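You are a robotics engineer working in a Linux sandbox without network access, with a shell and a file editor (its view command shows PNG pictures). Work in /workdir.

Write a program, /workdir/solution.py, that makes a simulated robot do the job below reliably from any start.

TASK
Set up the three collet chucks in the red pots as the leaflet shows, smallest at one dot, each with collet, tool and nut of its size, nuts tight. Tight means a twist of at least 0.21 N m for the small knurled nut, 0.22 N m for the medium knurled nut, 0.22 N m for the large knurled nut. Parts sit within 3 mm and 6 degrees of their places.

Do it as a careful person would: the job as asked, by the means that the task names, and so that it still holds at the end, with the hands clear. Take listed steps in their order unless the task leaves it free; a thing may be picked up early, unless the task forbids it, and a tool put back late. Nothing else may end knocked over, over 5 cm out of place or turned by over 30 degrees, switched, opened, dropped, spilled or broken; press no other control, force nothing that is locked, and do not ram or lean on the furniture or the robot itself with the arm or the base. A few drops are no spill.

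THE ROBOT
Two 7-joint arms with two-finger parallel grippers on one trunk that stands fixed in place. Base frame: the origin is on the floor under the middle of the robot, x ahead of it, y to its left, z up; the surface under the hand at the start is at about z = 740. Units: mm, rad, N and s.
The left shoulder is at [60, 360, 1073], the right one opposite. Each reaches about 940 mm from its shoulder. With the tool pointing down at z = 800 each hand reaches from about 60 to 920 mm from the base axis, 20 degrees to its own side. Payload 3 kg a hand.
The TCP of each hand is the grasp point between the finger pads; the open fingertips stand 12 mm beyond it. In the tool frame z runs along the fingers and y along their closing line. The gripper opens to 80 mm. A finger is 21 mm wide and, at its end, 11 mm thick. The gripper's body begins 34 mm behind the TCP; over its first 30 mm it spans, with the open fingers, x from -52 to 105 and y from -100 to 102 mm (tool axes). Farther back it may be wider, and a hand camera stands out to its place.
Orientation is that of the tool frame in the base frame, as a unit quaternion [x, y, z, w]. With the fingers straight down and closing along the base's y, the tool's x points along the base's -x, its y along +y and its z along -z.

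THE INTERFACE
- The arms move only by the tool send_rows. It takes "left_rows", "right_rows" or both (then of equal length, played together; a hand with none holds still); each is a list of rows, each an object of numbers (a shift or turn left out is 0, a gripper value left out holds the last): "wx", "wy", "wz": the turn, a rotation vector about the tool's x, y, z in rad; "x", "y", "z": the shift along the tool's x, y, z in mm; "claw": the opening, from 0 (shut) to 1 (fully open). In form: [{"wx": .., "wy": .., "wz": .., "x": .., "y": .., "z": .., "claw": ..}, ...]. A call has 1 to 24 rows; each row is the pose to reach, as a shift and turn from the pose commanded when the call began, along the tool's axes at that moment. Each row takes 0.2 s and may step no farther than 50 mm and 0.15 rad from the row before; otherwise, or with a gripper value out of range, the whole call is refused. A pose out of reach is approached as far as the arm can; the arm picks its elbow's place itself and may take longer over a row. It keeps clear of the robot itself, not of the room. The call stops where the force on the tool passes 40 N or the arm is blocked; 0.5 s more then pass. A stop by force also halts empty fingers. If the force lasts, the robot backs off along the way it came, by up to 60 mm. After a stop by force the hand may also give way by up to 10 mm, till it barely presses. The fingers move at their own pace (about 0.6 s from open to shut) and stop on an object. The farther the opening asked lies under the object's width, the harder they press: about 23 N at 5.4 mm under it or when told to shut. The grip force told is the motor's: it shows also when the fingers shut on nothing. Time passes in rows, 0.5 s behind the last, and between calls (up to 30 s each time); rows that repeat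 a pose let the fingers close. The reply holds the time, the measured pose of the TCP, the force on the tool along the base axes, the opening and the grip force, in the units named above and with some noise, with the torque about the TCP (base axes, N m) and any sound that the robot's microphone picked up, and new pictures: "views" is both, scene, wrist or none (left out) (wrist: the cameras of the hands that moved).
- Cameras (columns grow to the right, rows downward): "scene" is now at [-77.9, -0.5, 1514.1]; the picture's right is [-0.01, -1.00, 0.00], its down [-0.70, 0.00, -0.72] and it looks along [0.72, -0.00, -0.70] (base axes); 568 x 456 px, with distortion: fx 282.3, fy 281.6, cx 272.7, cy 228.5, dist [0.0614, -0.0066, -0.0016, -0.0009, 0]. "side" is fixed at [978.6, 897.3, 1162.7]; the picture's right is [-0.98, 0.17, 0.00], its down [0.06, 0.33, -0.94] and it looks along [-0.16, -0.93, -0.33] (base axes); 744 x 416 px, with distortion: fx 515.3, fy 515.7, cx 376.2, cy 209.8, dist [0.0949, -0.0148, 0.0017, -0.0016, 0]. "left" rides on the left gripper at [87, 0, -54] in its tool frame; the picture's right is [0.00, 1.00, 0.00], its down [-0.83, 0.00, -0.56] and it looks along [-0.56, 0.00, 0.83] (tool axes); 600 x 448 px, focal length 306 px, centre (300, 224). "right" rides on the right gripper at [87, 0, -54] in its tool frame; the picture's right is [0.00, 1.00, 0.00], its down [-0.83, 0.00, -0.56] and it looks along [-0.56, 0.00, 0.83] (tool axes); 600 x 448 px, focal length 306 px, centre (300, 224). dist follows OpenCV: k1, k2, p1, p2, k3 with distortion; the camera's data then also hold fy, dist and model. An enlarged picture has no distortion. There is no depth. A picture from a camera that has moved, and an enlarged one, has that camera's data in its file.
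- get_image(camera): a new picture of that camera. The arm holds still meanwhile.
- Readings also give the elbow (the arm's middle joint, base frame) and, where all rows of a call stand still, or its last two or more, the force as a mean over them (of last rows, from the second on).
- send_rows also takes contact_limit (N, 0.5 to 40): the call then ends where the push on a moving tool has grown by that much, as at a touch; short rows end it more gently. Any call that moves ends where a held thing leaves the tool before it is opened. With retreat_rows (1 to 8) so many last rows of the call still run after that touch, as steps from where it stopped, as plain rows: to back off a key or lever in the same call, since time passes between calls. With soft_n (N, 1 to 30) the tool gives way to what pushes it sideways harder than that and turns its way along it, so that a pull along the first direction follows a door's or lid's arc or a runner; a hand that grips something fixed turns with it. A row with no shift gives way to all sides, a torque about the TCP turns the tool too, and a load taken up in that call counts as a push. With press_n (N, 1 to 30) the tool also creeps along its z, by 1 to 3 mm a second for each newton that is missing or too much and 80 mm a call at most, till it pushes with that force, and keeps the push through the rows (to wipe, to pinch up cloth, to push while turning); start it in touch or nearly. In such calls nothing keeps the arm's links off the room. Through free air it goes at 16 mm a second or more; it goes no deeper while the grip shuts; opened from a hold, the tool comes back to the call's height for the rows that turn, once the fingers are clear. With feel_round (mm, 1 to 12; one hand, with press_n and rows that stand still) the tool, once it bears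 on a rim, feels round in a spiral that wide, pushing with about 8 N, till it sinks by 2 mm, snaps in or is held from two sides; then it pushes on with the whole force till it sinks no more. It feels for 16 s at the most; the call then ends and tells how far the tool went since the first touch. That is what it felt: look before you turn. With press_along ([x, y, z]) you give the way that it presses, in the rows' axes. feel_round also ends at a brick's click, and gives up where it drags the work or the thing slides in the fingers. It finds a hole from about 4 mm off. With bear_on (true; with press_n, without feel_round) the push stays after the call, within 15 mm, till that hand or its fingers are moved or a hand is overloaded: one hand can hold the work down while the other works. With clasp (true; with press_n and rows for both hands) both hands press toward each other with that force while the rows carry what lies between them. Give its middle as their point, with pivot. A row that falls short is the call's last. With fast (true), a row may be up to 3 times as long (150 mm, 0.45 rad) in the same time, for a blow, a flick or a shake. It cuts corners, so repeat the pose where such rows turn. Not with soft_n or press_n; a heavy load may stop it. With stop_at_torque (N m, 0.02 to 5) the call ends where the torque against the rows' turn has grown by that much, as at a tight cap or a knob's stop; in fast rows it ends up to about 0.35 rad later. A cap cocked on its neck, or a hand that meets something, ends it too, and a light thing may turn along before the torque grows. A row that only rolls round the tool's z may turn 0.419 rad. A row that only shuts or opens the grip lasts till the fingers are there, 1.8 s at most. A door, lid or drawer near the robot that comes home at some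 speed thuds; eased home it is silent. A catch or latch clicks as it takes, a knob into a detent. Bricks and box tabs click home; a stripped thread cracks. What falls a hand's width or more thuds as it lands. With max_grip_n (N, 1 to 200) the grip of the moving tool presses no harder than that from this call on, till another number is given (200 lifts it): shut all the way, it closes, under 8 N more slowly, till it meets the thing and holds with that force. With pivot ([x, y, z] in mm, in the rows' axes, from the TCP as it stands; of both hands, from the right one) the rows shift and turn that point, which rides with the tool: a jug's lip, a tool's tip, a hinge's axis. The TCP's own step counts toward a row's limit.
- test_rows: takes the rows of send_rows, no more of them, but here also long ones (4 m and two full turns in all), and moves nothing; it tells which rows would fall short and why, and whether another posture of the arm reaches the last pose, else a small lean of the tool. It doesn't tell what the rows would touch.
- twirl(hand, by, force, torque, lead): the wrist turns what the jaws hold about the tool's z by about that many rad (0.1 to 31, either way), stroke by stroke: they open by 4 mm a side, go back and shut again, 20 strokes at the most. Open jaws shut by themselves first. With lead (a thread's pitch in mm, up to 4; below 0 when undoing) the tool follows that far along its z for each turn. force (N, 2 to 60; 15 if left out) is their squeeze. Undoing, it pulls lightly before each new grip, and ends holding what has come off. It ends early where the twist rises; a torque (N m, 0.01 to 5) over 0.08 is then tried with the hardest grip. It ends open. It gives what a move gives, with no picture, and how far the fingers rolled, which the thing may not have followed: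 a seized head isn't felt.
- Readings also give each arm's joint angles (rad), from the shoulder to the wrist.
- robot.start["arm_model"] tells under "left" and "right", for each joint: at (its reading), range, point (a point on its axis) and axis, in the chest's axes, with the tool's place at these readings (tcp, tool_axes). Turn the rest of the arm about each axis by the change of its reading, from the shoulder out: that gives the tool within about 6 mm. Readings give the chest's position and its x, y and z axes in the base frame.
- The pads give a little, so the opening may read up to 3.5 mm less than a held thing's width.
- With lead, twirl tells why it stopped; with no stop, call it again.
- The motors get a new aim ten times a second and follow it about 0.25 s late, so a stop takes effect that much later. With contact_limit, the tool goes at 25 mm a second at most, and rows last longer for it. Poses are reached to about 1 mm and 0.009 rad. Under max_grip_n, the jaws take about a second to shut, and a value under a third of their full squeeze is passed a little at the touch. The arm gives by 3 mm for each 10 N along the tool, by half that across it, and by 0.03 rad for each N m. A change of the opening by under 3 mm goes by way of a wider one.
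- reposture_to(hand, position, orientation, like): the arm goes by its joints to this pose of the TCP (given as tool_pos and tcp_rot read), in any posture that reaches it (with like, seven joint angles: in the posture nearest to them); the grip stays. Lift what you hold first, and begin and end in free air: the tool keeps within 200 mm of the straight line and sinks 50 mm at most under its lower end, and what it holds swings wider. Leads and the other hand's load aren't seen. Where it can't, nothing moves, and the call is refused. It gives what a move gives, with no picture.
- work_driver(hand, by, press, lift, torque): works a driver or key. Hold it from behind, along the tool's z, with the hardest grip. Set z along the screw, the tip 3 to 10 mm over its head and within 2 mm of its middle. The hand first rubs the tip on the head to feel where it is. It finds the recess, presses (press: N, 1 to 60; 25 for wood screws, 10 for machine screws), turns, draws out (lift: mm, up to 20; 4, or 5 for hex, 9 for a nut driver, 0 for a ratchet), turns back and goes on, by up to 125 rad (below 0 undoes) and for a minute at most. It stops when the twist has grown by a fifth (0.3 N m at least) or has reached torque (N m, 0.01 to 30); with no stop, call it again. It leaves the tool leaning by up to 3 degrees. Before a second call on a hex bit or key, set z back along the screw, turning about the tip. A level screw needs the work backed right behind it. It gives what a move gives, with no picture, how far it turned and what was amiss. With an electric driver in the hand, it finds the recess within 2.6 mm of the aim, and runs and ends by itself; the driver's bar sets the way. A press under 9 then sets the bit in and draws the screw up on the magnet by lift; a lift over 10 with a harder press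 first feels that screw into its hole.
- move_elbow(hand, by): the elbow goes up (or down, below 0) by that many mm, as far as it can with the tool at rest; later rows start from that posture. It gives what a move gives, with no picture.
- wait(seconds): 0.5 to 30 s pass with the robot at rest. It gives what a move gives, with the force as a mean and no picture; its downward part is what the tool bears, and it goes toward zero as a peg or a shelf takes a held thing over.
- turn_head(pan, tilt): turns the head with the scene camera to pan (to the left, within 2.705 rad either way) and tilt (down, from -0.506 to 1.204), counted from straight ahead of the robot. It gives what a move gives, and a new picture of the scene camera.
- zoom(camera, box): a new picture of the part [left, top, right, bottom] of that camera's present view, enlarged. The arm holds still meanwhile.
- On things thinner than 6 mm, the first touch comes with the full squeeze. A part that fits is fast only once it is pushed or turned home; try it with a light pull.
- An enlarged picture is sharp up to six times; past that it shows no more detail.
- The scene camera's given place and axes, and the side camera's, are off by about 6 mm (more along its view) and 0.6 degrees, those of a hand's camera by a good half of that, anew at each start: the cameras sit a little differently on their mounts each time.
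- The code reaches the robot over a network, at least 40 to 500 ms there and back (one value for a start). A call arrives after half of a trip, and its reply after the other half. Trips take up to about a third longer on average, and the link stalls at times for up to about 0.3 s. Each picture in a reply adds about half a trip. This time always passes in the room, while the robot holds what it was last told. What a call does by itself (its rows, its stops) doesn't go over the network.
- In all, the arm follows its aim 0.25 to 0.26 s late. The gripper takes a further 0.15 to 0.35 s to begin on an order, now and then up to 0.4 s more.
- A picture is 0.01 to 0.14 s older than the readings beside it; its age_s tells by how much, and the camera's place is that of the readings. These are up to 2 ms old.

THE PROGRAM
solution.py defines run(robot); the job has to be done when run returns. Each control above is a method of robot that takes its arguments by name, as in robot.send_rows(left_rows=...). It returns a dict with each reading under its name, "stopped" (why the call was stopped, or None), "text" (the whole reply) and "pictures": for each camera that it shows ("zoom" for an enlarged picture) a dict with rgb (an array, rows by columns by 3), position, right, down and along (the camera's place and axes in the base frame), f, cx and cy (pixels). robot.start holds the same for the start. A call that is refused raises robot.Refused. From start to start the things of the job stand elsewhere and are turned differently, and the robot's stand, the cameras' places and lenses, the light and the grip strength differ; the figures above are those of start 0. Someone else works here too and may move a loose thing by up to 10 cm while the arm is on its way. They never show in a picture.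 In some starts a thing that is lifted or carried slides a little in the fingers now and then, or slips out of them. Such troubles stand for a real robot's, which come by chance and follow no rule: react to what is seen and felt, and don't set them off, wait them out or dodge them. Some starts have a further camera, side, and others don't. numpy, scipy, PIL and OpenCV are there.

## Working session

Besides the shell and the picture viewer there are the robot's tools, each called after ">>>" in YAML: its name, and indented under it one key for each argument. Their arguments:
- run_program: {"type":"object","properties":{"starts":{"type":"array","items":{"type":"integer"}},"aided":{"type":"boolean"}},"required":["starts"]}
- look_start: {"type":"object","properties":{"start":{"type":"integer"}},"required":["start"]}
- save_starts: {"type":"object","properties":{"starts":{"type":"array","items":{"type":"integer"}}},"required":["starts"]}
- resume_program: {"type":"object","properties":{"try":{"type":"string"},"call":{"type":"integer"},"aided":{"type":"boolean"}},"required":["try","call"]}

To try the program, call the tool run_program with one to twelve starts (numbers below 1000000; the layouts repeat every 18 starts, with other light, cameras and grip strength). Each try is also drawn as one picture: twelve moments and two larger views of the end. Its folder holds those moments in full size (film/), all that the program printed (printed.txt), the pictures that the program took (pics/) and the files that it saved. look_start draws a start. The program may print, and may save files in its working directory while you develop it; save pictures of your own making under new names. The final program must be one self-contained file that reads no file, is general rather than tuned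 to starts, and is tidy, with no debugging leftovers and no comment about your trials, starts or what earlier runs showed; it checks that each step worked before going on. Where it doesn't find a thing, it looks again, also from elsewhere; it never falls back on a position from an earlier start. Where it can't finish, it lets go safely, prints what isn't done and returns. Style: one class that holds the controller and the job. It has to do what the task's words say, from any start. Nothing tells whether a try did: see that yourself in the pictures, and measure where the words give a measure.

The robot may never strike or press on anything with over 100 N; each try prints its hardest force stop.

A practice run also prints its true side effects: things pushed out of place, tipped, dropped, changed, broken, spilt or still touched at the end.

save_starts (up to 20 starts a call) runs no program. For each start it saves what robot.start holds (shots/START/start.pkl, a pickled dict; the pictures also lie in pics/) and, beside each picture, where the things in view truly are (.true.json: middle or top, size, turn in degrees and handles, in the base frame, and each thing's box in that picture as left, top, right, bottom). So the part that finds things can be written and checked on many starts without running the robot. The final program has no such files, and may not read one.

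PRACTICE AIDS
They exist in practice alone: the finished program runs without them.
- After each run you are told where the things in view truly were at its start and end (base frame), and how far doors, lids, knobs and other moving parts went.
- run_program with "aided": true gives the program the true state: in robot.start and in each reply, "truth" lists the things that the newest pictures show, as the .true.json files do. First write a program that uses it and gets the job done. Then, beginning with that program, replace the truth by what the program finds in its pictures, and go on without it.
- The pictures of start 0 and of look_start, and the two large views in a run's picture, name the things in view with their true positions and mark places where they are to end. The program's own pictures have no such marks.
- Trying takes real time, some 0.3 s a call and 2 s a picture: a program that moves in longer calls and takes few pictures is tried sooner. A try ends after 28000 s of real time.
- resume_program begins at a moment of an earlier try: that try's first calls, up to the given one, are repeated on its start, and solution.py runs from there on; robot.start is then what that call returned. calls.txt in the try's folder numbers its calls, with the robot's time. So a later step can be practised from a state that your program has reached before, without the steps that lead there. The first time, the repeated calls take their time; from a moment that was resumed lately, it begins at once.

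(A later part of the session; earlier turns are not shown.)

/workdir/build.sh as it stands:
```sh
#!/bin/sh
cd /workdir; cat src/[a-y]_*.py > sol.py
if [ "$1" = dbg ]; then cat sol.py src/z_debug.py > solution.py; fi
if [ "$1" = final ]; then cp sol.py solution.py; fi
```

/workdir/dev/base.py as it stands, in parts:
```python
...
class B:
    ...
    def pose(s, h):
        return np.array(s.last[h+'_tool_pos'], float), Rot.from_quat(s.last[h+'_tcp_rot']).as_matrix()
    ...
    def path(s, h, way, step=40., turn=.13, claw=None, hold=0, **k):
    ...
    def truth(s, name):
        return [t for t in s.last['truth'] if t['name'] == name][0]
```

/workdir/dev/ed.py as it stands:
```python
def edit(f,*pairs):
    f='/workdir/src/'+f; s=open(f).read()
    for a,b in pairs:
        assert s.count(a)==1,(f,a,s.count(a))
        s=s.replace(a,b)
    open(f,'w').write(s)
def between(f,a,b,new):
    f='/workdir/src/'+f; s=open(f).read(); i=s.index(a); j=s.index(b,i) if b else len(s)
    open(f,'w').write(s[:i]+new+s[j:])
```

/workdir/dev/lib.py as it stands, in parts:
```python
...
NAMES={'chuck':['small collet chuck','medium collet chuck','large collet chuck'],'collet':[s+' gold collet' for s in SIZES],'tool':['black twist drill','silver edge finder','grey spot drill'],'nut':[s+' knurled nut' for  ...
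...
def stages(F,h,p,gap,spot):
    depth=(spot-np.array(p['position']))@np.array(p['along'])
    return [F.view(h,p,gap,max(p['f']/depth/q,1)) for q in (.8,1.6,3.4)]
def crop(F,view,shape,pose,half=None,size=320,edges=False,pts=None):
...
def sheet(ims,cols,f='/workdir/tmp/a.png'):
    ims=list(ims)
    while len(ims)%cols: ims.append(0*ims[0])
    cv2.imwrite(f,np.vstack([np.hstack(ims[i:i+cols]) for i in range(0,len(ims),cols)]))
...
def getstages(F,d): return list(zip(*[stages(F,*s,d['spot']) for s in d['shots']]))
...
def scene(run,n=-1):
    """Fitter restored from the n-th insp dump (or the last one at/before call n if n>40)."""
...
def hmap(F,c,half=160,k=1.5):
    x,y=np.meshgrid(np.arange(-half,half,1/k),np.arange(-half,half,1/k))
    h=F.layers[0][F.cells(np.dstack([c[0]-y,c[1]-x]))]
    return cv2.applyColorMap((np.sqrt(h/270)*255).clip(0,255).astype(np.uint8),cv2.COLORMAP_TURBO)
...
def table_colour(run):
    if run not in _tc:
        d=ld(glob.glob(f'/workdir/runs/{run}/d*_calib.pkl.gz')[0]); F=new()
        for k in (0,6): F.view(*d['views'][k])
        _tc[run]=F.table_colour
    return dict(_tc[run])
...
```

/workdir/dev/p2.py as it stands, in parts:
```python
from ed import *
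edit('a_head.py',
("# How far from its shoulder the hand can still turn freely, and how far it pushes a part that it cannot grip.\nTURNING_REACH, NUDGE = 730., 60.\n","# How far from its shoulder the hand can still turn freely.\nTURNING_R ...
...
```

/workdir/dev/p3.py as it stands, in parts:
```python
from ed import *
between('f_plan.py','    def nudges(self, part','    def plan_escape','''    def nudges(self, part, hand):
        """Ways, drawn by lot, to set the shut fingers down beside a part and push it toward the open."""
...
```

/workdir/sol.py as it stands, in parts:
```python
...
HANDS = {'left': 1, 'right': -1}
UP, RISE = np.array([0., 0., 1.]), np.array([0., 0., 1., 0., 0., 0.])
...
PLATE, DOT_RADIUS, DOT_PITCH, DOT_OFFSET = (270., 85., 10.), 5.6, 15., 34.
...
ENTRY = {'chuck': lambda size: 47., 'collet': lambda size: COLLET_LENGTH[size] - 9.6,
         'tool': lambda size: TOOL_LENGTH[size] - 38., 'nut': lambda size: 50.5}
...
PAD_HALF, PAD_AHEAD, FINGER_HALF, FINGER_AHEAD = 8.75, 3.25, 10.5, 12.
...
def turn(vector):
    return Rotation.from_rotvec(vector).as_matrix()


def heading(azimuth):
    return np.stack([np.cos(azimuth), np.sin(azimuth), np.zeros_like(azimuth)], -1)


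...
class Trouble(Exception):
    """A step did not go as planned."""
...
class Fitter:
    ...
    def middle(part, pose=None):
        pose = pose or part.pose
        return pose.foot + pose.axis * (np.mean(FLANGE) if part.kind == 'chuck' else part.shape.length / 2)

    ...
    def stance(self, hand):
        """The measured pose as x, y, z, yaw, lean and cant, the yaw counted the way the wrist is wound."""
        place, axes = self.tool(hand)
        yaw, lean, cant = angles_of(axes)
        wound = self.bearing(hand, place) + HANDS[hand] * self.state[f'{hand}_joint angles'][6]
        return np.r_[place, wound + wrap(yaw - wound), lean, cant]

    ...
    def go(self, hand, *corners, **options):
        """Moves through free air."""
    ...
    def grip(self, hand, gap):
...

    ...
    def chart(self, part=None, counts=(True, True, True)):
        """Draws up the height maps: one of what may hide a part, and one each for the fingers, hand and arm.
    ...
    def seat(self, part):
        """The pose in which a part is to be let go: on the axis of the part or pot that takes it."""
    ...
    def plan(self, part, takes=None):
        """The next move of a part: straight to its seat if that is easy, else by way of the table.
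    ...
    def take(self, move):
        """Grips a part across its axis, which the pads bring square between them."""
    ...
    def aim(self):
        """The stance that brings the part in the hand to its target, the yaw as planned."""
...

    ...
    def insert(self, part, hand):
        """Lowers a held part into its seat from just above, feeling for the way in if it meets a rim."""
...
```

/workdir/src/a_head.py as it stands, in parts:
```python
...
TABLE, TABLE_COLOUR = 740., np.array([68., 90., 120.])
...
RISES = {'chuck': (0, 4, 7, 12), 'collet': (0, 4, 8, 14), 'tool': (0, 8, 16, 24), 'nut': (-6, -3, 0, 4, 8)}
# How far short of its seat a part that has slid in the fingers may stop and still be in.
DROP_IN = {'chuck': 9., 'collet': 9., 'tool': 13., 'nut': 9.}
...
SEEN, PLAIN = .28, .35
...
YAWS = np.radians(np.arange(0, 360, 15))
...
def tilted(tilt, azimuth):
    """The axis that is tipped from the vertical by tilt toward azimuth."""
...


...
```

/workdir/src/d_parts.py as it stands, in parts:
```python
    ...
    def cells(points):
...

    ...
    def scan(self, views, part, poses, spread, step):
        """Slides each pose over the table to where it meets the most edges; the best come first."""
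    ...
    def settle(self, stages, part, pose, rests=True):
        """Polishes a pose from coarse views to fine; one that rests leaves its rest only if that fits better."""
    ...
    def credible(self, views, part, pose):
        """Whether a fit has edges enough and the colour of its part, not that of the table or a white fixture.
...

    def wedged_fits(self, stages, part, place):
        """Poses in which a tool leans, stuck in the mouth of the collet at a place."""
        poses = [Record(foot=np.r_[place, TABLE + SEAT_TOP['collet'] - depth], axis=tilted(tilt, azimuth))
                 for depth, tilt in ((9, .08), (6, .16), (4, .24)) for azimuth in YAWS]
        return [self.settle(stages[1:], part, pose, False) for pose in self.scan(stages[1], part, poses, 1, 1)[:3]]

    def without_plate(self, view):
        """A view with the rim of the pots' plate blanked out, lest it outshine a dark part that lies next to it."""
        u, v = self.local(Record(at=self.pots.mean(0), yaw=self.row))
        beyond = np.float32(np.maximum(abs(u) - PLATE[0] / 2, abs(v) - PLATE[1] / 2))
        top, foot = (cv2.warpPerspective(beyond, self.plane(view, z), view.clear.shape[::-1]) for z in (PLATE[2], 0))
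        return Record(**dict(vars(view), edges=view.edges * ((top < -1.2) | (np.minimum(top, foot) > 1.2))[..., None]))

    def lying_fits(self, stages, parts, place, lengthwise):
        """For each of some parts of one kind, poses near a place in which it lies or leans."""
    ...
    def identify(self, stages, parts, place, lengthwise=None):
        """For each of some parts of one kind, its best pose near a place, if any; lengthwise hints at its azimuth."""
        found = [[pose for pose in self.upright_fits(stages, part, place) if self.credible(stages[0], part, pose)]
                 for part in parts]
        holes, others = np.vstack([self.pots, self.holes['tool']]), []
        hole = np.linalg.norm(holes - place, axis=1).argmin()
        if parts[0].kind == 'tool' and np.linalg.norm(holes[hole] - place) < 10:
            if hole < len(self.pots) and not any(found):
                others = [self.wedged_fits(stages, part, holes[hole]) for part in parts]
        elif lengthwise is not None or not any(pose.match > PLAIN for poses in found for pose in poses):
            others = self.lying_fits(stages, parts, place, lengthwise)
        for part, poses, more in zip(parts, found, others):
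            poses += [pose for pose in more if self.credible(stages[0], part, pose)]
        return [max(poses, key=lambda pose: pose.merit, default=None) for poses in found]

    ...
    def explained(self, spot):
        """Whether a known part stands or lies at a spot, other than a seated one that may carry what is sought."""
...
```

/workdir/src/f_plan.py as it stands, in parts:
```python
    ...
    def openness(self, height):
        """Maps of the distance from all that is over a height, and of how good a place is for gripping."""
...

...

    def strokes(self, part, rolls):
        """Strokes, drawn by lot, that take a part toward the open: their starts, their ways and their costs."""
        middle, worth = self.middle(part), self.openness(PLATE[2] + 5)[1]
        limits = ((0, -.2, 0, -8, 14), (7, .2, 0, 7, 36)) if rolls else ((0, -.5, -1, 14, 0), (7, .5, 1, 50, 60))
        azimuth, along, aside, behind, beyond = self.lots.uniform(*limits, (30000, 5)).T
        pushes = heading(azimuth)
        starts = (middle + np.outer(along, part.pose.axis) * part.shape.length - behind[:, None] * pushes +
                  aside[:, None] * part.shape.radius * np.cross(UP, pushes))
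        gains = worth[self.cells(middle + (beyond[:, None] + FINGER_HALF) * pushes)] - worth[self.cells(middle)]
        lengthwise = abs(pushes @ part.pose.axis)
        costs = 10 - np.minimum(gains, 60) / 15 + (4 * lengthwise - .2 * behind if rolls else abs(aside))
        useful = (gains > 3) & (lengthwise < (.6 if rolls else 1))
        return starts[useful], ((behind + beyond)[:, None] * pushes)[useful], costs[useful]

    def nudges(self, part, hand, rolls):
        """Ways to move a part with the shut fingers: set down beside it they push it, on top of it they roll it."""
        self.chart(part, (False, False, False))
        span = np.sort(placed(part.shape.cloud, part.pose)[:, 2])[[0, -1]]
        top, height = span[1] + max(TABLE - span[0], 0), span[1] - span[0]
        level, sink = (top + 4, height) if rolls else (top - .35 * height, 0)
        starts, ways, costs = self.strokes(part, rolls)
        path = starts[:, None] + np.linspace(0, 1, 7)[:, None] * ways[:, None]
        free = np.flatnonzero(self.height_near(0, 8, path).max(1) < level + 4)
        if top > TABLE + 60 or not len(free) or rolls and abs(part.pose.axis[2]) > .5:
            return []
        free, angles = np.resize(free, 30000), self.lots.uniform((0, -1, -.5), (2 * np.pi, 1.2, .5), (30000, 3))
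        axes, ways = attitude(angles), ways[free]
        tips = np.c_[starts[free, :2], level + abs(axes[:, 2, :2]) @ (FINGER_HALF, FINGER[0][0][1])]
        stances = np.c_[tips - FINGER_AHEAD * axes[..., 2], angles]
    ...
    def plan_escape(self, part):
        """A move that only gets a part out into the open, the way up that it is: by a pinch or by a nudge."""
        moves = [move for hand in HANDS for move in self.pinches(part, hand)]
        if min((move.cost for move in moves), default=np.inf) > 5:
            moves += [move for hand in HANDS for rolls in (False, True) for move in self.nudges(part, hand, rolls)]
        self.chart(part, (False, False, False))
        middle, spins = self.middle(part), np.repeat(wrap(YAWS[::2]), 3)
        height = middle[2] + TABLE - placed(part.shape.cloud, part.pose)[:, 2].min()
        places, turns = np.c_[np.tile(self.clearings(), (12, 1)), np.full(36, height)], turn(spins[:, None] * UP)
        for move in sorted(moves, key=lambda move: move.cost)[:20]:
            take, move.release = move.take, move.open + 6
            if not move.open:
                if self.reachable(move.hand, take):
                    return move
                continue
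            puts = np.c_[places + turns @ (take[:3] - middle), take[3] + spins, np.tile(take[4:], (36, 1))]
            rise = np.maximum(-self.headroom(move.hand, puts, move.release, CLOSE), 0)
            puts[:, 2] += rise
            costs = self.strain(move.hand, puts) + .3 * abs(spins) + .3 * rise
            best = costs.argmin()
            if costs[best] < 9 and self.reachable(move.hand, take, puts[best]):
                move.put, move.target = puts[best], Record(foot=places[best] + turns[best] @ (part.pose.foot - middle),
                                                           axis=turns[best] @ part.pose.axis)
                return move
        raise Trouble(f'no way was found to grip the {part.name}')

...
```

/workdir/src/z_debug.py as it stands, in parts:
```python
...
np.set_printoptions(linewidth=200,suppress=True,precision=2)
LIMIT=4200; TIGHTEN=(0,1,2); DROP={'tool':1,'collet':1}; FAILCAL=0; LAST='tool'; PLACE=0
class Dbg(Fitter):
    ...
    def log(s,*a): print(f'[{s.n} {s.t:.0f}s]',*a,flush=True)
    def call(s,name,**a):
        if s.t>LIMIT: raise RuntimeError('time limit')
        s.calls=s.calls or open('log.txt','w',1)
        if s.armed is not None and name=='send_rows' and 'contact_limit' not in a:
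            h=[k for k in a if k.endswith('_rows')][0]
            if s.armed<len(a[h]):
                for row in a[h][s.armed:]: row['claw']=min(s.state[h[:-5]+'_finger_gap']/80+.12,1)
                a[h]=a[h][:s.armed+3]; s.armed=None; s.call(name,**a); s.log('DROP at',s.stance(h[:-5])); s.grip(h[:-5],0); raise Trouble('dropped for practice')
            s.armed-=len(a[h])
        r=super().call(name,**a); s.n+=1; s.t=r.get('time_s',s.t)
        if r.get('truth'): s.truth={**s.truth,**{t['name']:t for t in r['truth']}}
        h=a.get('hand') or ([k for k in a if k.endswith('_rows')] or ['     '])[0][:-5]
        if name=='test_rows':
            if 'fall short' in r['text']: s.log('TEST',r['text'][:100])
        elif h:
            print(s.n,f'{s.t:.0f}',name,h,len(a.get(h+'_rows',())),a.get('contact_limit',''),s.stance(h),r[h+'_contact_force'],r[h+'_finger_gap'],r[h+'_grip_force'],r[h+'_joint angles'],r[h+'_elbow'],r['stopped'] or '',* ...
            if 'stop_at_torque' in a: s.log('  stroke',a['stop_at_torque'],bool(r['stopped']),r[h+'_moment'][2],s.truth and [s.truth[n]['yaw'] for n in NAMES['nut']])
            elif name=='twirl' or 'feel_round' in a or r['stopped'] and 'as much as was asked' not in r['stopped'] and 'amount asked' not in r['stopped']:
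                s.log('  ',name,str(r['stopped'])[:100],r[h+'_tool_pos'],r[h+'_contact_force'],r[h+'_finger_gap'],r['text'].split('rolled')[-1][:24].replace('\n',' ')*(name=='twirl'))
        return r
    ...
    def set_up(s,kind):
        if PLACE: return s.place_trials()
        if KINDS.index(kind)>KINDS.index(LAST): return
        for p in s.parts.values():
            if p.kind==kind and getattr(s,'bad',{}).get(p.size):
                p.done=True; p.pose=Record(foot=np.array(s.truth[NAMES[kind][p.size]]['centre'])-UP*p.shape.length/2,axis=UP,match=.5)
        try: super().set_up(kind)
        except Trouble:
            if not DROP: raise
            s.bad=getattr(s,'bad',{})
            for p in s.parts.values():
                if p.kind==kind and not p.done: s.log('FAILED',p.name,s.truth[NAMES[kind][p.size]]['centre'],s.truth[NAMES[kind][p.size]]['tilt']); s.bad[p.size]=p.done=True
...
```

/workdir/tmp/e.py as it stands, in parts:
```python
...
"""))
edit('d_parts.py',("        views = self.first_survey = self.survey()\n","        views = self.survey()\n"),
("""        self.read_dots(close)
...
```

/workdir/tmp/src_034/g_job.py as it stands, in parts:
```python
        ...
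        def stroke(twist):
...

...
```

```bash
cd /workdir; cat dev/lib.py dev/s4.py dev/z6.py; ls runs/041_start28 | grep -i "d05\|d06"; ls runs/041_start22 | grep "d07\|d13"; sed -n 195,359p src/c_see.py
```

```text
import sys,glob,gzip,pickle,time,types,numpy as np,cv2
sys.path.insert(0,'/workdir'); sys.path.insert(0,'/workdir/dev')
import sol
from sol import *
np.set_printoptions(linewidth=200,suppress=True,precision=2)
NAMES={'chuck':['small collet chuck','medium collet chuck','large collet chuck'],'collet':[s+' gold collet' for s in SIZES],'tool':['black twist drill','silver edge finder','grey spot drill'],'nut':[s+' knurled nut' for s in SIZES]}
def ld(f): return pickle.load(gzip.open(f))
def new():
    return Fitter(types.SimpleNamespace(start={}))
def calib(run):
    d=ld(glob.glob(f'/workdir/runs/{run}/d*_calib.pkl.gz')[0]); F=new()
    F.mount,F.mount_weight=d['mount'],d['weight']
    for k in ('pots','holes','row','ground','bench','leaflet'): setattr(F,k,d[k])
    F.chart()
    return F,[F.view(*v) for v in d['views']],d
def stages(F,h,p,gap,spot):
    depth=(spot-np.array(p['position']))@np.array(p['along'])
    return [F.view(h,p,gap,max(p['f']/depth/q,1)) for q in (.8,1.6,3.4)]
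def crop(F,view,shape,pose,half=None,size=320,edges=False,pts=None):
    c=pose.foot+pose.axis*shape.length/2; eye,ax=view.eye,view.axes
    half=half or shape.length*.5+shape.radius*.7
    h=view.f*half/((c-eye)@ax[:,2]); u=F.project(view,c); k=size/(2*h)
    M=np.array([[k,0,size/2-k*u[0]],[0,k,size/2-k*u[1]]])
    src=view.rgb[...,::-1] if not edges else cv2.cvtColor((np.hypot(view.edges[...,0],view.edges[...,1])*255).clip(0,255).astype(np.uint8),cv2.COLOR_GRAY2BGR)
    im=cv2.warpAffine(np.ascontiguousarray(src),M,(size,size),flags=cv2.INTER_CUBIC)
    if not edges: im=(255*(im/255.)**.7).astype(np.uint8)
    if pts is not False:
        P=F.outline(view,shape,pose)[0] if pts is None else pts
        for q in F.project(view,P)*k+M[:,2]: cv2.circle(im,(int(q[0]*8),int(q[1]*8)),7,(0,255,0) if not edges else (0,0,255),-1,cv2.LINE_AA,3)
    return im
def sheet(ims,cols,f='/workdir/tmp/a.png'):
    ims=list(ims)
    while len(ims)%cols: ims.append(0*ims[0])
    cv2.imwrite(f,np.vstack([np.hstack(ims[i:i+cols]) for i in range(0,len(ims),cols)]))
def ringmap(F,items,rs,zs,shape=None):
    """items: (view,pose). mean edge support of circles (r,z): far half and near half"""
    out=np.zeros((2,len(zs),len(rs))); cnt=np.zeros(2)
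    for v,pose in items:
        s=v.eye-pose.foot; t=unit(s-(s@pose.axis)*pose.axis); n=np.cross(pose.axis,t)
        for half,angs in enumerate((np.radians(np.linspace(80,280,30)),np.radians(np.linspace(-80,80,24)))):
            rad=np.cos(angs)[:,None]*t+np.sin(angs)[:,None]*n; tan=np.cross(pose.axis,rad)
            P=pose.foot+zs[:,None,None,None]*pose.axis+rs[None,:,None,None]*rad
            u=F.project(v,P); d=unit(F.project(v,P+.1*tan)-u); f=F.sample(v.edges,u.reshape(len(zs),-1,2)).reshape(*u.shape[:3],3)
            out[half]+=(f[...,0]*(d[...,1]**2-d[...,0]**2)-f[...,1]*2*d[...,0]*d[...,1]).mean(2); cnt[half]+=1
    return out/cnt[:,None,None]
def ringpeaks(M,rs,zs,least=.2):
    for nm,m in zip(('far','near'),M):
        m=m.astype(np.float32); i,j=np.nonzero((m>=cv2.dilate(m,np.ones((13,7))))&(m>least)); o=np.argsort(-zs[i])
        print('  ',nm,' '.join(f'({rs[b]:.1f},{zs[a]:.1f}){m[a,b]*100:.0f}' for a,b in zip(i[o],j[o])))
def cases(pattern):
    for run in sorted(glob.glob('/workdir/runs/'+pattern)):
        c=ld(glob.glob(run+'/d*_calib.pkl.gz')[0])
        for f in sorted(glob.glob(run+'/d*_insp.pkl.gz')):
            d=ld(f); F=new(); F.mount=d['mount']
            for k in ('ground','bench','leaflet'): setattr(F,k,c[k])
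            for k in ('pots','holes','row'): setattr(F,k,d[k])
            for k,p in d['poses'].items(): F.parts[k].pose=p
            d['name']=f[14:-12]; yield F,d
def getstages(F,d): return list(zip(*[stages(F,*s,d['spot']) for s in d['shots']]))
import os
def recal(run):
    F,V,d=calib(run); F.refine_mounts(V); F.read_dots(V[12:]); pickle.dump((F.mount,F.pots,F.row),open(f'/workdir/tmp/m_{run}.pkl','wb')); return F
_cases=cases
def cases(pattern):
    for F,d in _cases(pattern):
        f=f'/workdir/tmp/m_{d["name"].split("/")[0]}.pkl'
        if os.path.exists(f): F.mount,F.pots,F.row=pickle.load(open(f,'rb'))
        yield F,d
def holds(pattern):
    for run in sorted(glob.glob('/workdir/runs/'+pattern)):
        for f in sorted(glob.glob(run+'/d*_hold.pkl.gz')):
            d=ld(f); F=new(); F.mount=d['mount']; F.heights=d['heights'].astype(np.float32); d['name']=f[14:-12]
            part=F.parts[d['key']]; p=d['fits'][0]
            yield F,d,part,stages(F,*d['shots'][0],p.foot+p.axis*part.shape.length/2)
def scene(run,n=-1):
    """Fitter restored from the n-th insp dump (or the last one at/before call n if n>40)."""
    c=ld(glob.glob(f'/workdir/runs/{run}/d*_calib.pkl.gz')[0]); fs=sorted(glob.glob(f'/workdir/runs/{run}/d*_insp.pkl.gz'))
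    f=[f for f in fs if int(f.split('/d')[-1][:4])<=n][-1] if n>40 else fs[n]
    d=ld(f); F=new(); F.mount=d['mount']; F.state=d['state']
    for k in ('ground','bench','leaflet'): setattr(F,k,c[k])
    for k in ('pots','holes','row'): setattr(F,k,d[k])
    for k,p in d['poses'].items(): F.parts[k].pose=p; F.parts[k].first=d['firsts'][k]; F.parts[k].done=d['done'][k]
    F.spots=[Record(**dict(s,shape=F.parts[s['kind'],1].shape)) for s in d['spotlist']]
    F.reachable=lambda *a:True; F.chart(); return F,d
def hmap(F,c,half=160,k=1.5):
    x,y=np.meshgrid(np.arange(-half,half,1/k),np.arange(-half,half,1/k))
    h=F.layers[0][F.cells(np.dstack([c[0]-y,c[1]-x]))]
    return cv2.applyColorMap((np.sqrt(h/270)*255).clip(0,255).astype(np.uint8),cv2.COLORMAP_TURBO)
def scatter(x,y,c=None,name='',w=380,h=300):
    im=np.full((h,w,3),255,np.uint8); x0,x1,y0,y1=x.min(),x.max(),y.min(),y.max()
    for i in range(len(x)): cv2.circle(im,(int(30+(x[i]-x0)/(x1-x0)*(w-40)),int(h-20-(y[i]-y0)/(y1-y0)*(h-40))),1,(255,0,0) if c is None or c[i]>0 else (0,0,255),-1)
    cv2.putText(im,f'{name} x {x0:.2f}..{x1:.2f} y {y0:.2f}..{y1:.2f}',(4,12),0,.4,(0,0,0)); 
    if y0<0<y1: yy=int(h-20+y0/(y1-y0)*(h-40)); cv2.line(im,(0,yy),(w,yy),(0,160,0))
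    return im
_tc={}
def table_colour(run):
    if run not in _tc:
        d=ld(glob.glob(f'/workdir/runs/{run}/d*_calib.pkl.gz')[0]); F=new()
        for k in (0,6): F.view(*d['views'][k])
        _tc[run]=F.table_colour
    return dict(_tc[run])
_cases2,_holds=cases,holds
def cases(pattern):
    for F,d in _cases2(pattern):
        F.table_colour=table_colour(d['name'].split('/')[0]); yield F,d
def holds(pattern):
    for run in sorted(glob.glob('/workdir/runs/'+pattern)):
        for f in sorted(glob.glob(run+'/d*_hold.pkl.gz')):
            d=ld(f); F=new(); F.mount=d['mount']; F.heights=d['heights'].astype(np.float32); d['name']=f[14:-12]
            part=F.parts[d['key']]; p=d['fits'][0]; F.table_colour=table_colour(run.split('/')[-1])
            yield F,d,part,stages(F,*d['shots'][0],p.foot+p.axis*part.shape.length/2)
from lib import *
ims=[]
for run,n,key in (('038_start61',817,('tool',1)),('038_start61',906,('tool',1)),("038_start14",792,("tool",1))):
    F,d=scene(run,n); F.table_colour=table_colour(run); part=F.parts[key]; F.chart(part); S=getstages(F,d)
    t=time.time(); fits=F.identify(S,[part],d["spot"][:2])
    for p in fits: print(p.foot,p.axis,F.middle(part,p),p.match,p.merit,F.credible(S[0],part,p),d['truth'][NAMES['tool'][1]]['centre'],time.time()-t)
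    p=max(fits,key=lambda p:p.merit)
    ims+=[crop(F,v,part.shape,p,half=60) for v in S[-1]]
sheet(ims,4)
from lib import *
C=[c for c in pickle.load(open("/workdir/tmp/noplan.pkl","rb")) if c[3].foot[0]>745 or "038_start43" in c[0] or c[0] in ("027_start6","036_start9","029_start43")][int(sys.argv[1])::2]
for run,n,key,pose,res in C:
    F,d=scene(run,n); F.ground[F.ground==np.float32(11.4)]=10; p=F.parts[key]; p.pose=pose; p.pose.slots=None; p.doubtful=False; F.spots=[s for s in F.spots if not F.explained(s)]
    for q in F.parts.values(): q.first=q.pose and q.first
    F.chart(p,(False,True,True)); o=''; t=time.time()
    for k,f in enumerate((F.pinches,lambda p,h:F.nudges(p,h,False),lambda p,h:F.nudges(p,h,True))):
        P=sorted((m for h in HANDS for m in f(p,h)),key=lambda x:x.cost); o+=f'|{len(P):4d}'+(f' {P[0].cost:4.1f}{P[0].hand[0]}{P[0].take[4]:5.2f} '+(f'g{P[0].open:2.0f}' if not k else f's{np.linalg.norm(P[0].stroke):2.0f}') if P else ' '*15)
        if P and P[0].cost<5: break
    print(run.replace('start','').ljust(6),str(n).rjust(4),key[0][:3],key[1],'%3.0f %4.0f %3.0f'%tuple(F.middle(p)),o,res[:12],flush=True)
d0503_insp.pkl.gz
d0514_insp.pkl.gz
d0566_survey.pkl.gz
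d0577_insp.pkl.gz
d0587_insp.pkl.gz
d0641_survey.pkl.gz
d0651_insp.pkl.gz
d0661_insp.pkl.gz
d0704_insp.pkl.gz
d0715_insp.pkl.gz
d0726_insp.pkl.gz
d0737_insp.pkl.gz
d0761_insp.pkl.gz
d0772_insp.pkl.gz
d1304_insp.pkl.gz
d1315_insp.pkl.gz
d1326_insp.pkl.gz
d1337_insp.pkl.gz
        mask = np.zeros(view.clear.shape, np.uint8)
        for shape, pose in things:
            points = placed(shape.cloud[::5], pose)
            if ((points - view.eye) @ view.axes[:, 2] > 20).all():
                cv2.fillConvexPoly(mask, cv2.convexHull(self.project(view, points).round().astype(np.int32)), 1)
        return cv2.dilate(mask, np.ones((3, 3), np.uint8)) > 0

    def mark_changes(self, views):
        """Marks what has come since the first survey, and blanks out the things whose places are known."""
        known = [(self.pot_shape, self.pot_pose(place)) for place in self.pots]
        known += [(part.shape, part.pose) for part in self.parts.values() if part.pose]
        gone = [(part.shape, part.first) for part in self.parts.values()
                if part.first and (part.pose or self.ground[self.cells(part.first.foot)])]
        for view, old in zip(views, self.first_survey):
            warp = self.plane(view, 0) @ np.linalg.inv(old.plane)
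            before, near = cv2.warpPerspective(old.tone, warp, view.clear.shape[::-1]), np.ones((3, 3), np.uint8)
            change = np.maximum(view.tone - cv2.dilate(before, near), cv2.erode(before, near) - view.tone).max(2)
            shadow = np.where(before[..., 2] > 1.3 * before[..., 0], .14, .3) * before.max(2) + 3
            view.colour['new'] = (change > shadow) & ~view.colour['blue'] & ~self.cover(view, gone)
            view.clear = view.clear * ~self.cover(view, known)

    @staticmethod
    def plane(view, height):
        """The homography from the grid at a height over the table to a picture."""
        lens = np.array([[view.f, 0, view.centre[0]], [0, view.f, view.centre[1]], [0, 0, 1]])
        return lens @ view.axes.T @ np.c_[np.eye(3)[:, :2] * CELL, np.r_[CORNER, TABLE + height] - view.eye]

    def vote(self, views, colour, height):
        """For each cell at a height over the table: the share of the views that show a colour there."""
        votes = sum(cv2.warpPerspective(np.dstack([view.colour[colour] * view.clear, view.clear]),
                                        self.plane(view, height), GRID[::-1],
                                        flags=cv2.INTER_LINEAR | cv2.WARP_INVERSE_MAP) for view in views)
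        return votes[..., 0] / np.maximum(votes[..., 1], 2.5)

    @staticmethod
    def peaks(image, radius, least):
        """The places where a map, averaged over a disc, is highest; the best come first."""
        disc = cv2.getStructuringElement(cv2.MORPH_ELLIPSE, (2 * round(radius / CELL) + 1,) * 2)
        mean = cv2.GaussianBlur(cv2.filter2D(image.astype(np.float32), -1, disc / disc.sum()), (0, 0), 1)
        rows, columns = np.nonzero((mean > least) & (mean >= cv2.dilate(mean, disc)))
        order = np.argsort(-mean[rows, columns])
        return CORNER + CELL * np.c_[columns, rows][order]

    def find_pots(self, views):
        spots = self.peaks(self.vote(views, 'red', POT_TOP - 20) ** 2, POT_RADIUS, .3)[:8]
        rows = [(np.linalg.norm(a + c - 2 * b) + abs(np.linalg.norm(c - a) - 2 * POT_PITCH), a, b, c)
                for a, b, c in itertools.permutations(spots, 3)]
        error, *pots = min(rows, key=lambda row: row[0], default=(np.inf,))
        if error > 25:
            raise Trouble('the pots were not found')
        self.pots = np.array([self.polish(views, self.pot_shape, self.pot_pose(pot), 5 * np.eye(6)[:2],
                                          (4., 2., 1.)).foot[:2] for pot in pots])

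    def read_dots(self, views):
        """Puts the pots in the order of the dots on the plate beside them."""
        along, across = heading(self.row), heading(self.row + np.pi / 2)
        rim, tangents = DOT_RADIUS * heading(YAWS), heading(YAWS + np.pi / 2)

        def seen(pot, count, side):
            middle = self.pot_pose(self.pots[pot]).foot + across * DOT_OFFSET * side
            points = np.vstack([middle + along * DOT_PITCH * (dot - (count - 1) / 2) + rim for dot in range(count)])
            return self.support(views, lambda view: (points, np.tile(tangents, (count, 1))))[0][0]

        marks = {key: seen(*key) for key in itertools.product(range(3), (1, 2, 3), (-1, 1))}
        order, _ = max(itertools.product(itertools.permutations(range(3)), (-1, 1)),
                       key=lambda way: sum(marks[pot, count, way[1]] for count, pot in enumerate(way[0], 1)))
        self.pots = self.pots[list(order)]

    def refine_mounts(self, views):
        """Fits the camera mounts and the pots' places together to the pots' edges."""
        prior = np.concatenate([self.mount[hand] for hand in HANDS])
        self.heights = np.where(self.heights > POT_TOP + 1, self.heights, 0)
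        for reach in (3., 3., 2., 1.5, 1., 1., .8, .8):
            mounts = np.concatenate([self.mount[hand] for hand in HANDS])
            matrix, vector = np.eye(18) * 1e-3, np.zeros(18)
            matrix[:12, :12] += self.mount_weight
            vector[:12] = self.mount_weight @ (prior - mounts)
            for view, (pot, place) in itertools.product(views, enumerate(self.pots)):
                points, tangents = self.outline(view, self.pot_shape, self.pot_pose(place))
                offset, gradient, weight = self.misfits(view, points, tangents, reach)
                jacobian, first = np.zeros((len(points), 18)), 6 * list(HANDS).index(view.hand)
                jacobian[:, first:first + 6] = -np.c_[gradient @ view.axes,
                                                      np.cross(points - view.eye, gradient) @ view.axes]
                jacobian[:, 12 + 2 * pot:14 + 2 * pot] = gradient[:, :2]
                matrix += jacobian.T @ (jacobian * weight[:, None])
                vector += jacobian.T @ (offset * weight)
            step = np.linalg.solve(matrix, vector)
            self.remount(views, dict(zip(HANDS, (mounts + step[:12]).reshape(2, 6))))
            self.pots = self.pots + step[12:].reshape(3, 2)
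        self.row = np.arctan2(*(self.pots[2] - self.pots[0])[::-1])

    @staticmethod
    def pot_pose(place):
        return Record(foot=np.r_[place, TABLE + POT_FOOT], axis=UP)

    def find_rectangle(self, image, length, width, band, open_back=False):
        """Where a filled rectangle stands out best from a clear band round it (or round its front half)."""
        u, v, band, span = *np.round(np.array([length / 2, width / 2, band]) / CELL).astype(int), 300
        inner, outer = (u, v, 0 if open_back else v), (u + band, v + band, 0 if open_back else v + band)

        def best(yaw):
            axes = turn(UP * yaw)[:2, :2]
            origin = (self.pots[1] - CORNER) / CELL - axes @ (span, span)
            turned = cv2.warpAffine(image, np.c_[axes, origin], (2 * span, 2 * span),
                                    flags=cv2.INTER_LINEAR | cv2.WARP_INVERSE_MAP)
            sums = [cv2.boxFilter(turned, -1, (2 * a + 1, b + c + 1), anchor=(a, b), normalize=False)
                    for a, b, c in (inner, outer)]
            areas = [float((2 * a + 1) * (b + c + 1)) for a, b, c in (inner, outer)]
            _, score, _, cell = cv2.minMaxLoc(sums[0] / areas[0] - (sums[1] - sums[0]) / (areas[1] - areas[0]))
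            return Record(score=score, yaw=yaw, at=CORNER + CELL * (origin + axes @ cell))

        rough = max(map(best, np.radians(np.arange(0, 360 if open_back else 180, 4))), key=lambda r: r.score)
        return max(map(best, rough.yaw + np.radians(np.arange(-3, 3.1, .5))), key=lambda r: r.score)

    @staticmethod
    def local(place):
        """The grid's coordinates along and across something that stands at place.at, turned by place.yaw."""
        y, x = np.ogrid[:GRID[0], :GRID[1]]
        x, y = CORNER[0] + CELL * x - place.at[0], CORNER[1] + CELL * y - place.at[1]
        return x * np.cos(place.yaw) + y * np.sin(place.yaw), y * np.cos(place.yaw) - x * np.sin(place.yaw)

    def footprint(self, place, length, width):
        u, v = self.local(place)
        return (abs(u) <= length / 2) & (abs(v) <= width / 2)

    def find_fixtures(self, views):
        """The table's extent, the leaflet's stand and the racks, as a map of heights."""
        blue = cv2.morphologyEx((self.vote(views, 'blue', 0) > .6).astype(np.uint8), cv2.MORPH_OPEN, np.ones((9, 9)))
        self.bench = cv2.fillConvexPoly(np.zeros(GRID, np.uint8), cv2.convexHull(cv2.findNonZero(blue)), 1) > 0
        taken = self.vote(views, 'other', 3) ** 3
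        stand = self.find_rectangle(taken, LEAFLET_WIDTH, LEAFLET_DEPTH, 16, open_back=True)
        if heading(stand.yaw + np.pi / 2)[:2] @ (stand.at - self.pots[1]) < 0:
            stand.yaw += np.pi
        depth = self.local(stand)[1] + LEAFLET_DEPTH / 2
        self.leaflet = self.footprint(stand, LEAFLET_WIDTH + 4, LEAFLET_DEPTH + 4)
        self.ground = np.float32(self.leaflet * np.clip((depth + 4) * np.tan(LEAFLET_SLOPE), 1, LEAFLET_HEIGHT))
        plate = self.footprint(Record(at=self.pots.mean(0), yaw=self.row), *PLATE[:2])
        self.ground[plate] = PLATE[2]
        taken[self.leaflet | plate | ~self.bench] = 0
        places = []
        for rack in RACKS.values():
            places.append(self.find_rectangle(taken, *rack.foot[:2], 8))
            taken[self.footprint(places[-1], *rack.foot[:2])] = 0
        if min(place.score for place in places + [stand]) < .4:
            raise Trouble('the racks and the leaflet were not all found')

        def top_edges(rack, place):
            along, across = heading(place.yaw), heading(place.yaw + np.pi / 2)
            points = [np.r_[place.at, TABLE + rack.block[2]] + along * u + across * side * rack.block[1] / 2
                      for u in np.linspace(-.45, .45, 20) * rack.block[0] for side in (-1, 1)]
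            found, total = self.support(views, lambda view: (np.array(points), np.tile(along, (40, 1))),
                                        across * np.arange(-2, 2.1, .5)[:, None])
            return (found / total).max()

        places = max((places, [places[0], places[2], places[1]]),
                     key=lambda way: sum(map(top_edges, RACKS.values(), way)))
        for (kind, rack), place in zip(RACKS.items(), places):
            self.holes[kind] = place.at + heading(place.yaw)[:2] * rack.pitch * np.array([[-1], [0], [1]])
            for length, width, height in (rack.foot, rack.block):
                self.ground[self.footprint(place, length, width)] = height
        for place in self.pots:
            u, v = self.local(Record(at=place, yaw=self.row))
            self.ground[np.hypot(u, v) <= POT_RADIUS] = POT_TOP
            self.ground[(abs(u) < 8) & (abs(abs(v) - KEY_OFFSET) < 4.5)] = POT_TOP + KEY_HEIGHT
```

```bash
cd /workdir; export OMP_NUM_THREADS=1 OPENBLAS_NUM_THREADS=1; ./build.sh; cat > dev/t1.py <<'E'
from lib import *
ims=[]
for n in (514,577):
    F,d=scene('041_start28',n); F.table_colour=table_colour('041_start28'); part=F.parts['collet',2]; F.chart(part); S=getstages(F,d)
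    p=F.seat(part)
    ims+=[crop(F,v,part.shape,p,half=50,pts=False,size=300) for v in S[-1]]
F,d=scene('041_start22',715); part=F.parts['tool',0]; F.table_colour=table_colour('041_start22'); S=getstages(F,d)
ims+=[crop(F,v,part.shape,part.pose,half=70,pts=False,size=300) for v in S[-1]]
F.chart(); ims+=[hmap(F,F.middle(part),200,.75)]
print(part.pose.foot,part.pose.axis)
im=cv2.imread(sorted(glob.glob('/workdir/runs/041_start22/film/*'))[-1]); ims+=[cv2.resize(im,(300,300))]
sheet(ims,4)
E
timeout 200 python3 dev/t1.py; ls runs/041_start22/film
```

```text
[ 647.44 -105.52  744.27] [ 0.45  0.89 -0.  ]
00_0s.png
01_50s.png
02_126s.png
03_204s.png
04_396s.png
05_626s.png
06_868s.png
07_1069s.png
08_1463s.png
09_1801s.png
10_2343s.png
11_2499s.png
```

View /workdir/tmp/a.png

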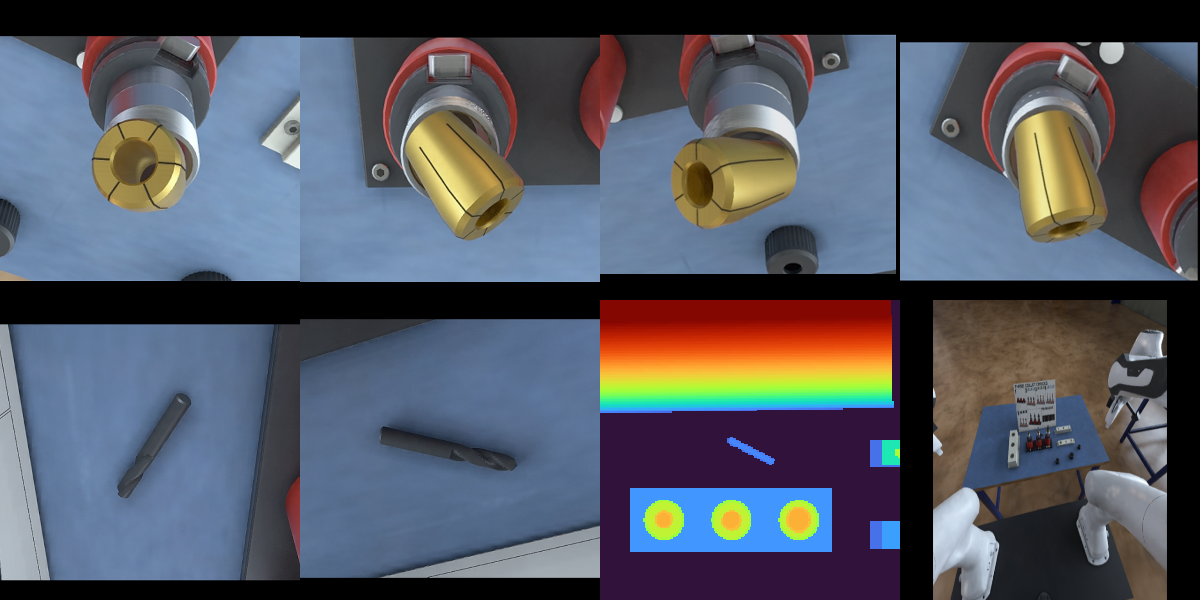

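```bash
cd /workdir; export OMP_NUM_THREADS=1 OPENBLAS_NUM_THREADS=1; cp -r src tmp/src_041
python3 - <<'E'
import sys; sys.path.insert(0,'dev')
from ed import *
edit('a_head.py',("""# How far short of its seat a part that has slid""","""# How a part that fell on its seat may lean there: a point on its axis, the heights of that point, and the tilts.
PERCHES = {'chuck': (45, (64, 72), (.1, .2, .35)), 'collet': (15, (119, 124, 129), np.linspace(.3, 2.8, 8)),
           'tool': (0, (117, 120, 122), (.08, .16, .24)), 'nut': (20, np.arange(138, 170, 6), (.15, .3, .5))}
# How far short of its seat a part that has slid"""))
between('d_parts.py',"    def wedged_fits(","    def without_plate(",'''    def perched_fits(self, stages, part, place):
        """Poses in which a part leans on its seat in the pot at a place; only close fits count."""
        pivot, heights, tilts = PERCHES[part.kind]
        axes = [tilted(tilt, azimuth) for tilt in tilts for azimuth in YAWS]
        poses = [Record(foot=np.r_[place, TABLE + height] - pivot * axis, axis=axis)
                 for height in heights for axis in axes]
        poses = self.scan(stages[1], part, poses, *((6, 1.5) if pivot else (1, 1)))[:4]
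        fits = [self.settle(stages[1:], part, pose, False) for pose in poses]
        return [pose for pose in fits if pose.match > PLAIN]

''')
between('d_parts.py',"        holes, others = np.vstack([self.pots, self.holes['tool']]), []","        for part, poses, more in zip(parts, found, others):",'''        holes, others = np.vstack([self.pots, self.holes['tool']]), []
        hole = np.linalg.norm(holes - place, axis=1).argmin()
        in_hole = np.linalg.norm(holes[hole] - place) < 10
        plain = any(pose.match > PLAIN for poses in found for pose in poses)
        if in_hole and hole < len(self.pots) and not plain:
            others = [self.perched_fits(stages, part, holes[hole]) for part in parts]
        if not (in_hole and parts[0].kind == 'tool' or any(others)) and (lengthwise is not None or not plain):
            others = self.lying_fits(stages, parts, place, lengthwise)
''')
E
./build.sh; cat > dev/t2.py <<'E'
from lib import *
ims=[]
for run,n,key in (('041_start28',514,('collet',2)),('041_start28',577,('collet',2)),('041_start28',587,('collet',2)),('038_start61',817,('tool',1)),('038_start61',906,('tool',1)),("038_start14",792,("tool",1))):
    F,d=scene(run,n); F.table_colour=table_colour(run); part=F.parts[key]; F.chart(part); S=getstages(F,d)
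    t=time.time(); p,=F.identify(S,[part],d["spot"][:2])
    T=d['truth'][NAMES[key[0]][key[1]]]
    if not p: print(run,n,None); continue
    print(run,n,F.middle(part,p),np.degrees(np.arccos(p.axis[2])).round(),round(p.match,2),round(p.merit),T['centre'],T['tilt'],round(time.time()-t,1))
    ims+=[crop(F,v,part.shape,p,half=50,size=300) for v in S[-1]]
    part.pose=p; p.slots=None; m=F.plan(part); print('   ',m and (m.hand,m.key,m.take,m.put,m.cost))
sheet(ims,4)
E
timeout 400 python3 dev/t2.py
```

```text
041_start28 514 [623.06  12.84 864.78] 53.0 0.48 56 [623.0, 13.0, 864.0] 53 1.3
    ('left', ('left', 0, -5, None), array([633.31,  23.51, 876.28,   0.81,   0.84,   0.  ]), array([619.52,   9.49, 869.66,   0.79,  -0.09,   0.  ]), np.float64(2.3493222460150496))
041_start28 577 [622.97  13.2  864.63] 53.0 0.55 67 [623.0, 13.0, 864.0] 53 1.0
    ('left', ('left', 0, -5, None), array([633.37,  23.76, 876.1 ,   0.79,   0.84,  -0.  ]), array([619.52,   9.49, 869.66,   0.79,  -0.09,   0.  ]), np.float64(2.9316646191042937))
041_start28 587 [622.86  13.2  864.92] 53.0 0.49 50 [623.0, 13.0, 864.0] 53 0.9
    ('left', ('left', 0, -5, None), array([633.13,  23.71, 876.55,   0.8 ,   0.83,   0.  ]), array([619.52,   9.49, 869.66,   0.79,  -0.09,   0.  ]), np.float64(2.8918593999459192))
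038_start61 817 [622.66  -4.53 894.58] 11.0 0.54 43 [623.0, -5.0, 895.0] 11 0.3
    ('right', ('right', 0, 0, None), array([625.03,  -7.57, 914.46,  -0.91,   0.19,   0.  ]), array([619.08,  -0.15, 889.25,  -0.79,  -0.  ,   0.  ]), np.float64(0.4087553759575725))
038_start61 906 [622.93  -4.55 894.89] 11.0 0.55 43 [623.0, -5.0, 895.0] 11 0.3
    ('right', ('right', 0, -5, None), array([625.07,  -7.25, 914.84,  -0.9 ,   0.1 ,   0.  ]), array([618.88,   0.05, 889.24,  -0.79,  -0.09,   0.  ]), np.float64(0.4982744977286082))
038_start14 792 [ 439.38 -201.83  775.  ] 0.0 0.53 43 [439.0, -202.0, 775.0] 0 0.1
    ('left', ('left', 0, 0, None), array([ 439.38, -201.83,  795.25,   -0.52,   -0.  ,    0.  ]), array([570.6 , -49.78, 889.25,  -0.52,  -0.  ,   0.  ]), np.float64(0.5077522123537278))
```

```bash
cd /workdir; export OMP_NUM_THREADS=1 OPENBLAS_NUM_THREADS=1
python3 - <<'E'
import sys; sys.path.insert(0,'dev')
from ed import *
between('d_parts.py',"        holes, others = np.vstack([self.pots, self.holes['tool']]), []","        return [max(poses, key=lambda pose: pose.merit, default=None)",'''        holes, others = np.vstack([self.pots, self.holes['tool']]), [[] for _ in parts]
        hole = np.linalg.norm(holes - place, axis=1).argmin()
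        in_hole = np.linalg.norm(holes[hole] - place) < 10
        plain = any(pose.match > PLAIN for poses in found for pose in poses)
        if not (in_hole and parts[0].kind == 'tool') and (lengthwise is not None or not plain):
            others = self.lying_fits(stages, parts, place, lengthwise)
        for part, poses, more in zip(parts, found, others):
            if in_hole and hole < len(self.pots) and not plain:
                more += self.perched_fits(stages, part, holes[hole])
            poses += [pose for pose in more if self.credible(stages[0], part, pose)]
''')
edit('d_parts.py',("return [pose for pose in fits if pose.match > PLAIN]","return [pose for pose in fits if pose.match > PLAIN and pose.axis[2] < .998]"))
between('f_plan.py',"    def strokes(","    def nudges(",'''    def strokes(self, part, rolls, least_gain):
        """Strokes, drawn by lot, that take a part toward the open: their starts, their ways and their costs."""
        middle, worth = self.middle(part), self.openness(PLATE[2] + 5)[1]
        limits = ((0, -.2, 0, -8, 14), (7, .2, 0, 7, 36)) if rolls else ((0, -.5, -1, 14, 0), (7, .5, 1, 50, 60))
        azimuth, along, aside, behind, beyond = self.lots.uniform(*limits, (30000, 5)).T
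        pushes = heading(azimuth)
        starts = (middle + np.outer(along, part.pose.axis) * part.shape.length - behind[:, None] * pushes +
                  aside[:, None] * part.shape.radius * np.cross(UP, pushes))
        gains = worth[self.cells(middle + (beyond[:, None] + FINGER_HALF) * pushes)] - worth[self.cells(middle)]
        lengthwise = abs(pushes @ part.pose.axis)
        costs = 10 - np.minimum(gains, 60) / 15 + (4 * lengthwise - .2 * behind if rolls else abs(aside))
        useful = (gains > least_gain) & (lengthwise < (.6 if rolls else 1))
        return starts[useful], ((behind + beyond)[:, None] * pushes)[useful], costs[useful]

''')
edit('f_plan.py',("def nudges(self, part, hand, rolls):","def nudges(self, part, hand, rolls, least_gain):"),("self.strokes(part, rolls)","self.strokes(part, rolls, least_gain)"))
E
./build.sh; cat > dev/t3.py <<'E'
from lib import *
F,d=scene('041_start22',715); p=F.parts['tool',0]; p.doubtful=False; p.pose.slots=None; F.spots=[s for s in F.spots if not F.explained(s)]
for q in F.parts.values(): q.first=q.pose and q.first
import copy; p0=copy.copy(p.pose)
for daz,dx,dy in ((0,0,0),(15,0,0),(27,0,0),(-20,0,0),(-40,0,0),(-63,0,0),(0,15,0),(0,-15,0),(0,0,-30),(0,0,-60)):
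    c=F.middle(p,p0)+(dx,dy,0); ax=turn(UP*np.radians(daz))@p0.axis; p.pose=Record(foot=c-ax*33,axis=ax,slots=None,match=.6)
    o=''; t=time.time()
    for k,f in enumerate((F.pinches,lambda p,h:F.nudges(p,h,False,-30),lambda p,h:F.nudges(p,h,True,-30))):
        P=sorted((m for h in HANDS for m in f(p,h)),key=lambda x:x.cost); o+=f'|{len(P):4d}'+(f' {P[0].cost:4.1f}{P[0].hand[0]} {P[0].take[3:]} '+(f'g{P[0].open:2.0f}' if not k else f's{P[0].stroke[:2].round()}') if P else ' '*15)
    print(daz,dx,dy,o,flush=True)
E
timeout 550 python3 dev/t3.py
```

```text
0 0 0 |   0               |   0               |   2 17.4l [0.04 0.11 0.11] s[-22.  -0.]
15 0 0 |   0               |   0               |   0               
27 0 0 |   0               |   0               |   3 15.6r [-0.01  0.11  0.12] s[-13.  -6.]
-20 0 0 |   4  4.5r [0.23 0.1  0.  ] g28|   0               |   0               
-40 0 0 |   4  5.9r [0.14 0.25 0.  ] g20|   0               |   0               
-63 0 0 |   6  5.6r [0.26 0.25 0.  ] g20|   0               |   0               
0 15 0 |   0               |   0               |   0               
0 -15 0 |   0               |   0               |   3 13.3r [-0.08  0.08  0.13] s[ 21. -11.]
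0 0 -30 |   0               |   0               |   8 13.3r [-0.33  0.19  0.23] s[-16.  10.]
0 0 -60 |   1  6.5r [0.32 0.1  0.  ] g45|   0               |   1 15.0r [-0.29  0.15  0.01] s[-14.  18.]
```

```bash
cd /workdir; export OMP_NUM_THREADS=1 OPENBLAS_NUM_THREADS=1
python3 - <<'E'
import sys; sys.path.insert(0,'dev')
from ed import *
edit('f_plan.py',("""        if min((move.cost for move in moves), default=np.inf) > 5:
            moves += [move for hand in HANDS for rolls in (False, True) for move in self.nudges(part, hand, rolls)]
""","""        for good_enough, least_gain in ((5, 3), (25, -30)):
            if min((move.cost for move in moves), default=np.inf) > good_enough:
                moves += [move for hand, rolls in itertools.product(HANDS, (False, True))
                          for move in self.nudges(part, hand, rolls, least_gain)]
"""),
('"""Strokes, drawn by lot, that take a part toward the open: their starts, their ways and their costs."""','"""Strokes, drawn by lot, that gain a part some room: their starts, their ways and their costs."""'))
edit('z_debug.py',("LIMIT=4200; TIGHTEN=(0,1,2); DROP={'tool':1,'collet':1}; FAILCAL=0; LAST='tool'; PLACE=0","LIMIT=4200; TIGHTEN=(); DROP={}; FAILCAL=0; LAST='nut'; PLACE=0; PERCH={'chuck':1,'collet':2,'nut':2}"),
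("    armed=None\n","""    armed=None
    def insert(s,part,hand):
        if part.kind in PERCH and s.dropped.count(part.name)<PERCH[part.kind]:
            s.dropped+=(part.name,); d=ENTRY[part.kind](part.size); off=np.random.uniform(1,{'chuck':8,'collet':5,'nut':7}[part.kind])*heading(np.random.uniform(0,7))
            s.go(hand,s.aim()+RISE*(d+np.random.uniform(8,20))+np.r_[off,0,0,0]); s.grip(hand,s.state[hand+'_finger_gap']+14); s.go(hand,s.stance(hand)+RISE*45); s.grip(hand,0)
            s.call('get_image',camera='scene'); t=s.truth[NAMES[part.kind][part.size]]; s.log('PERCH',part.name,off.round(1),t['centre'],t['tilt'])
            raise Trouble('dropped for practice')
        return super().insert(part,hand)
"""),("            if not DROP: raise\n","            if not DROP and not PERCH: raise\n"))
E
./build.sh dbg
```

```text
(no output)
```

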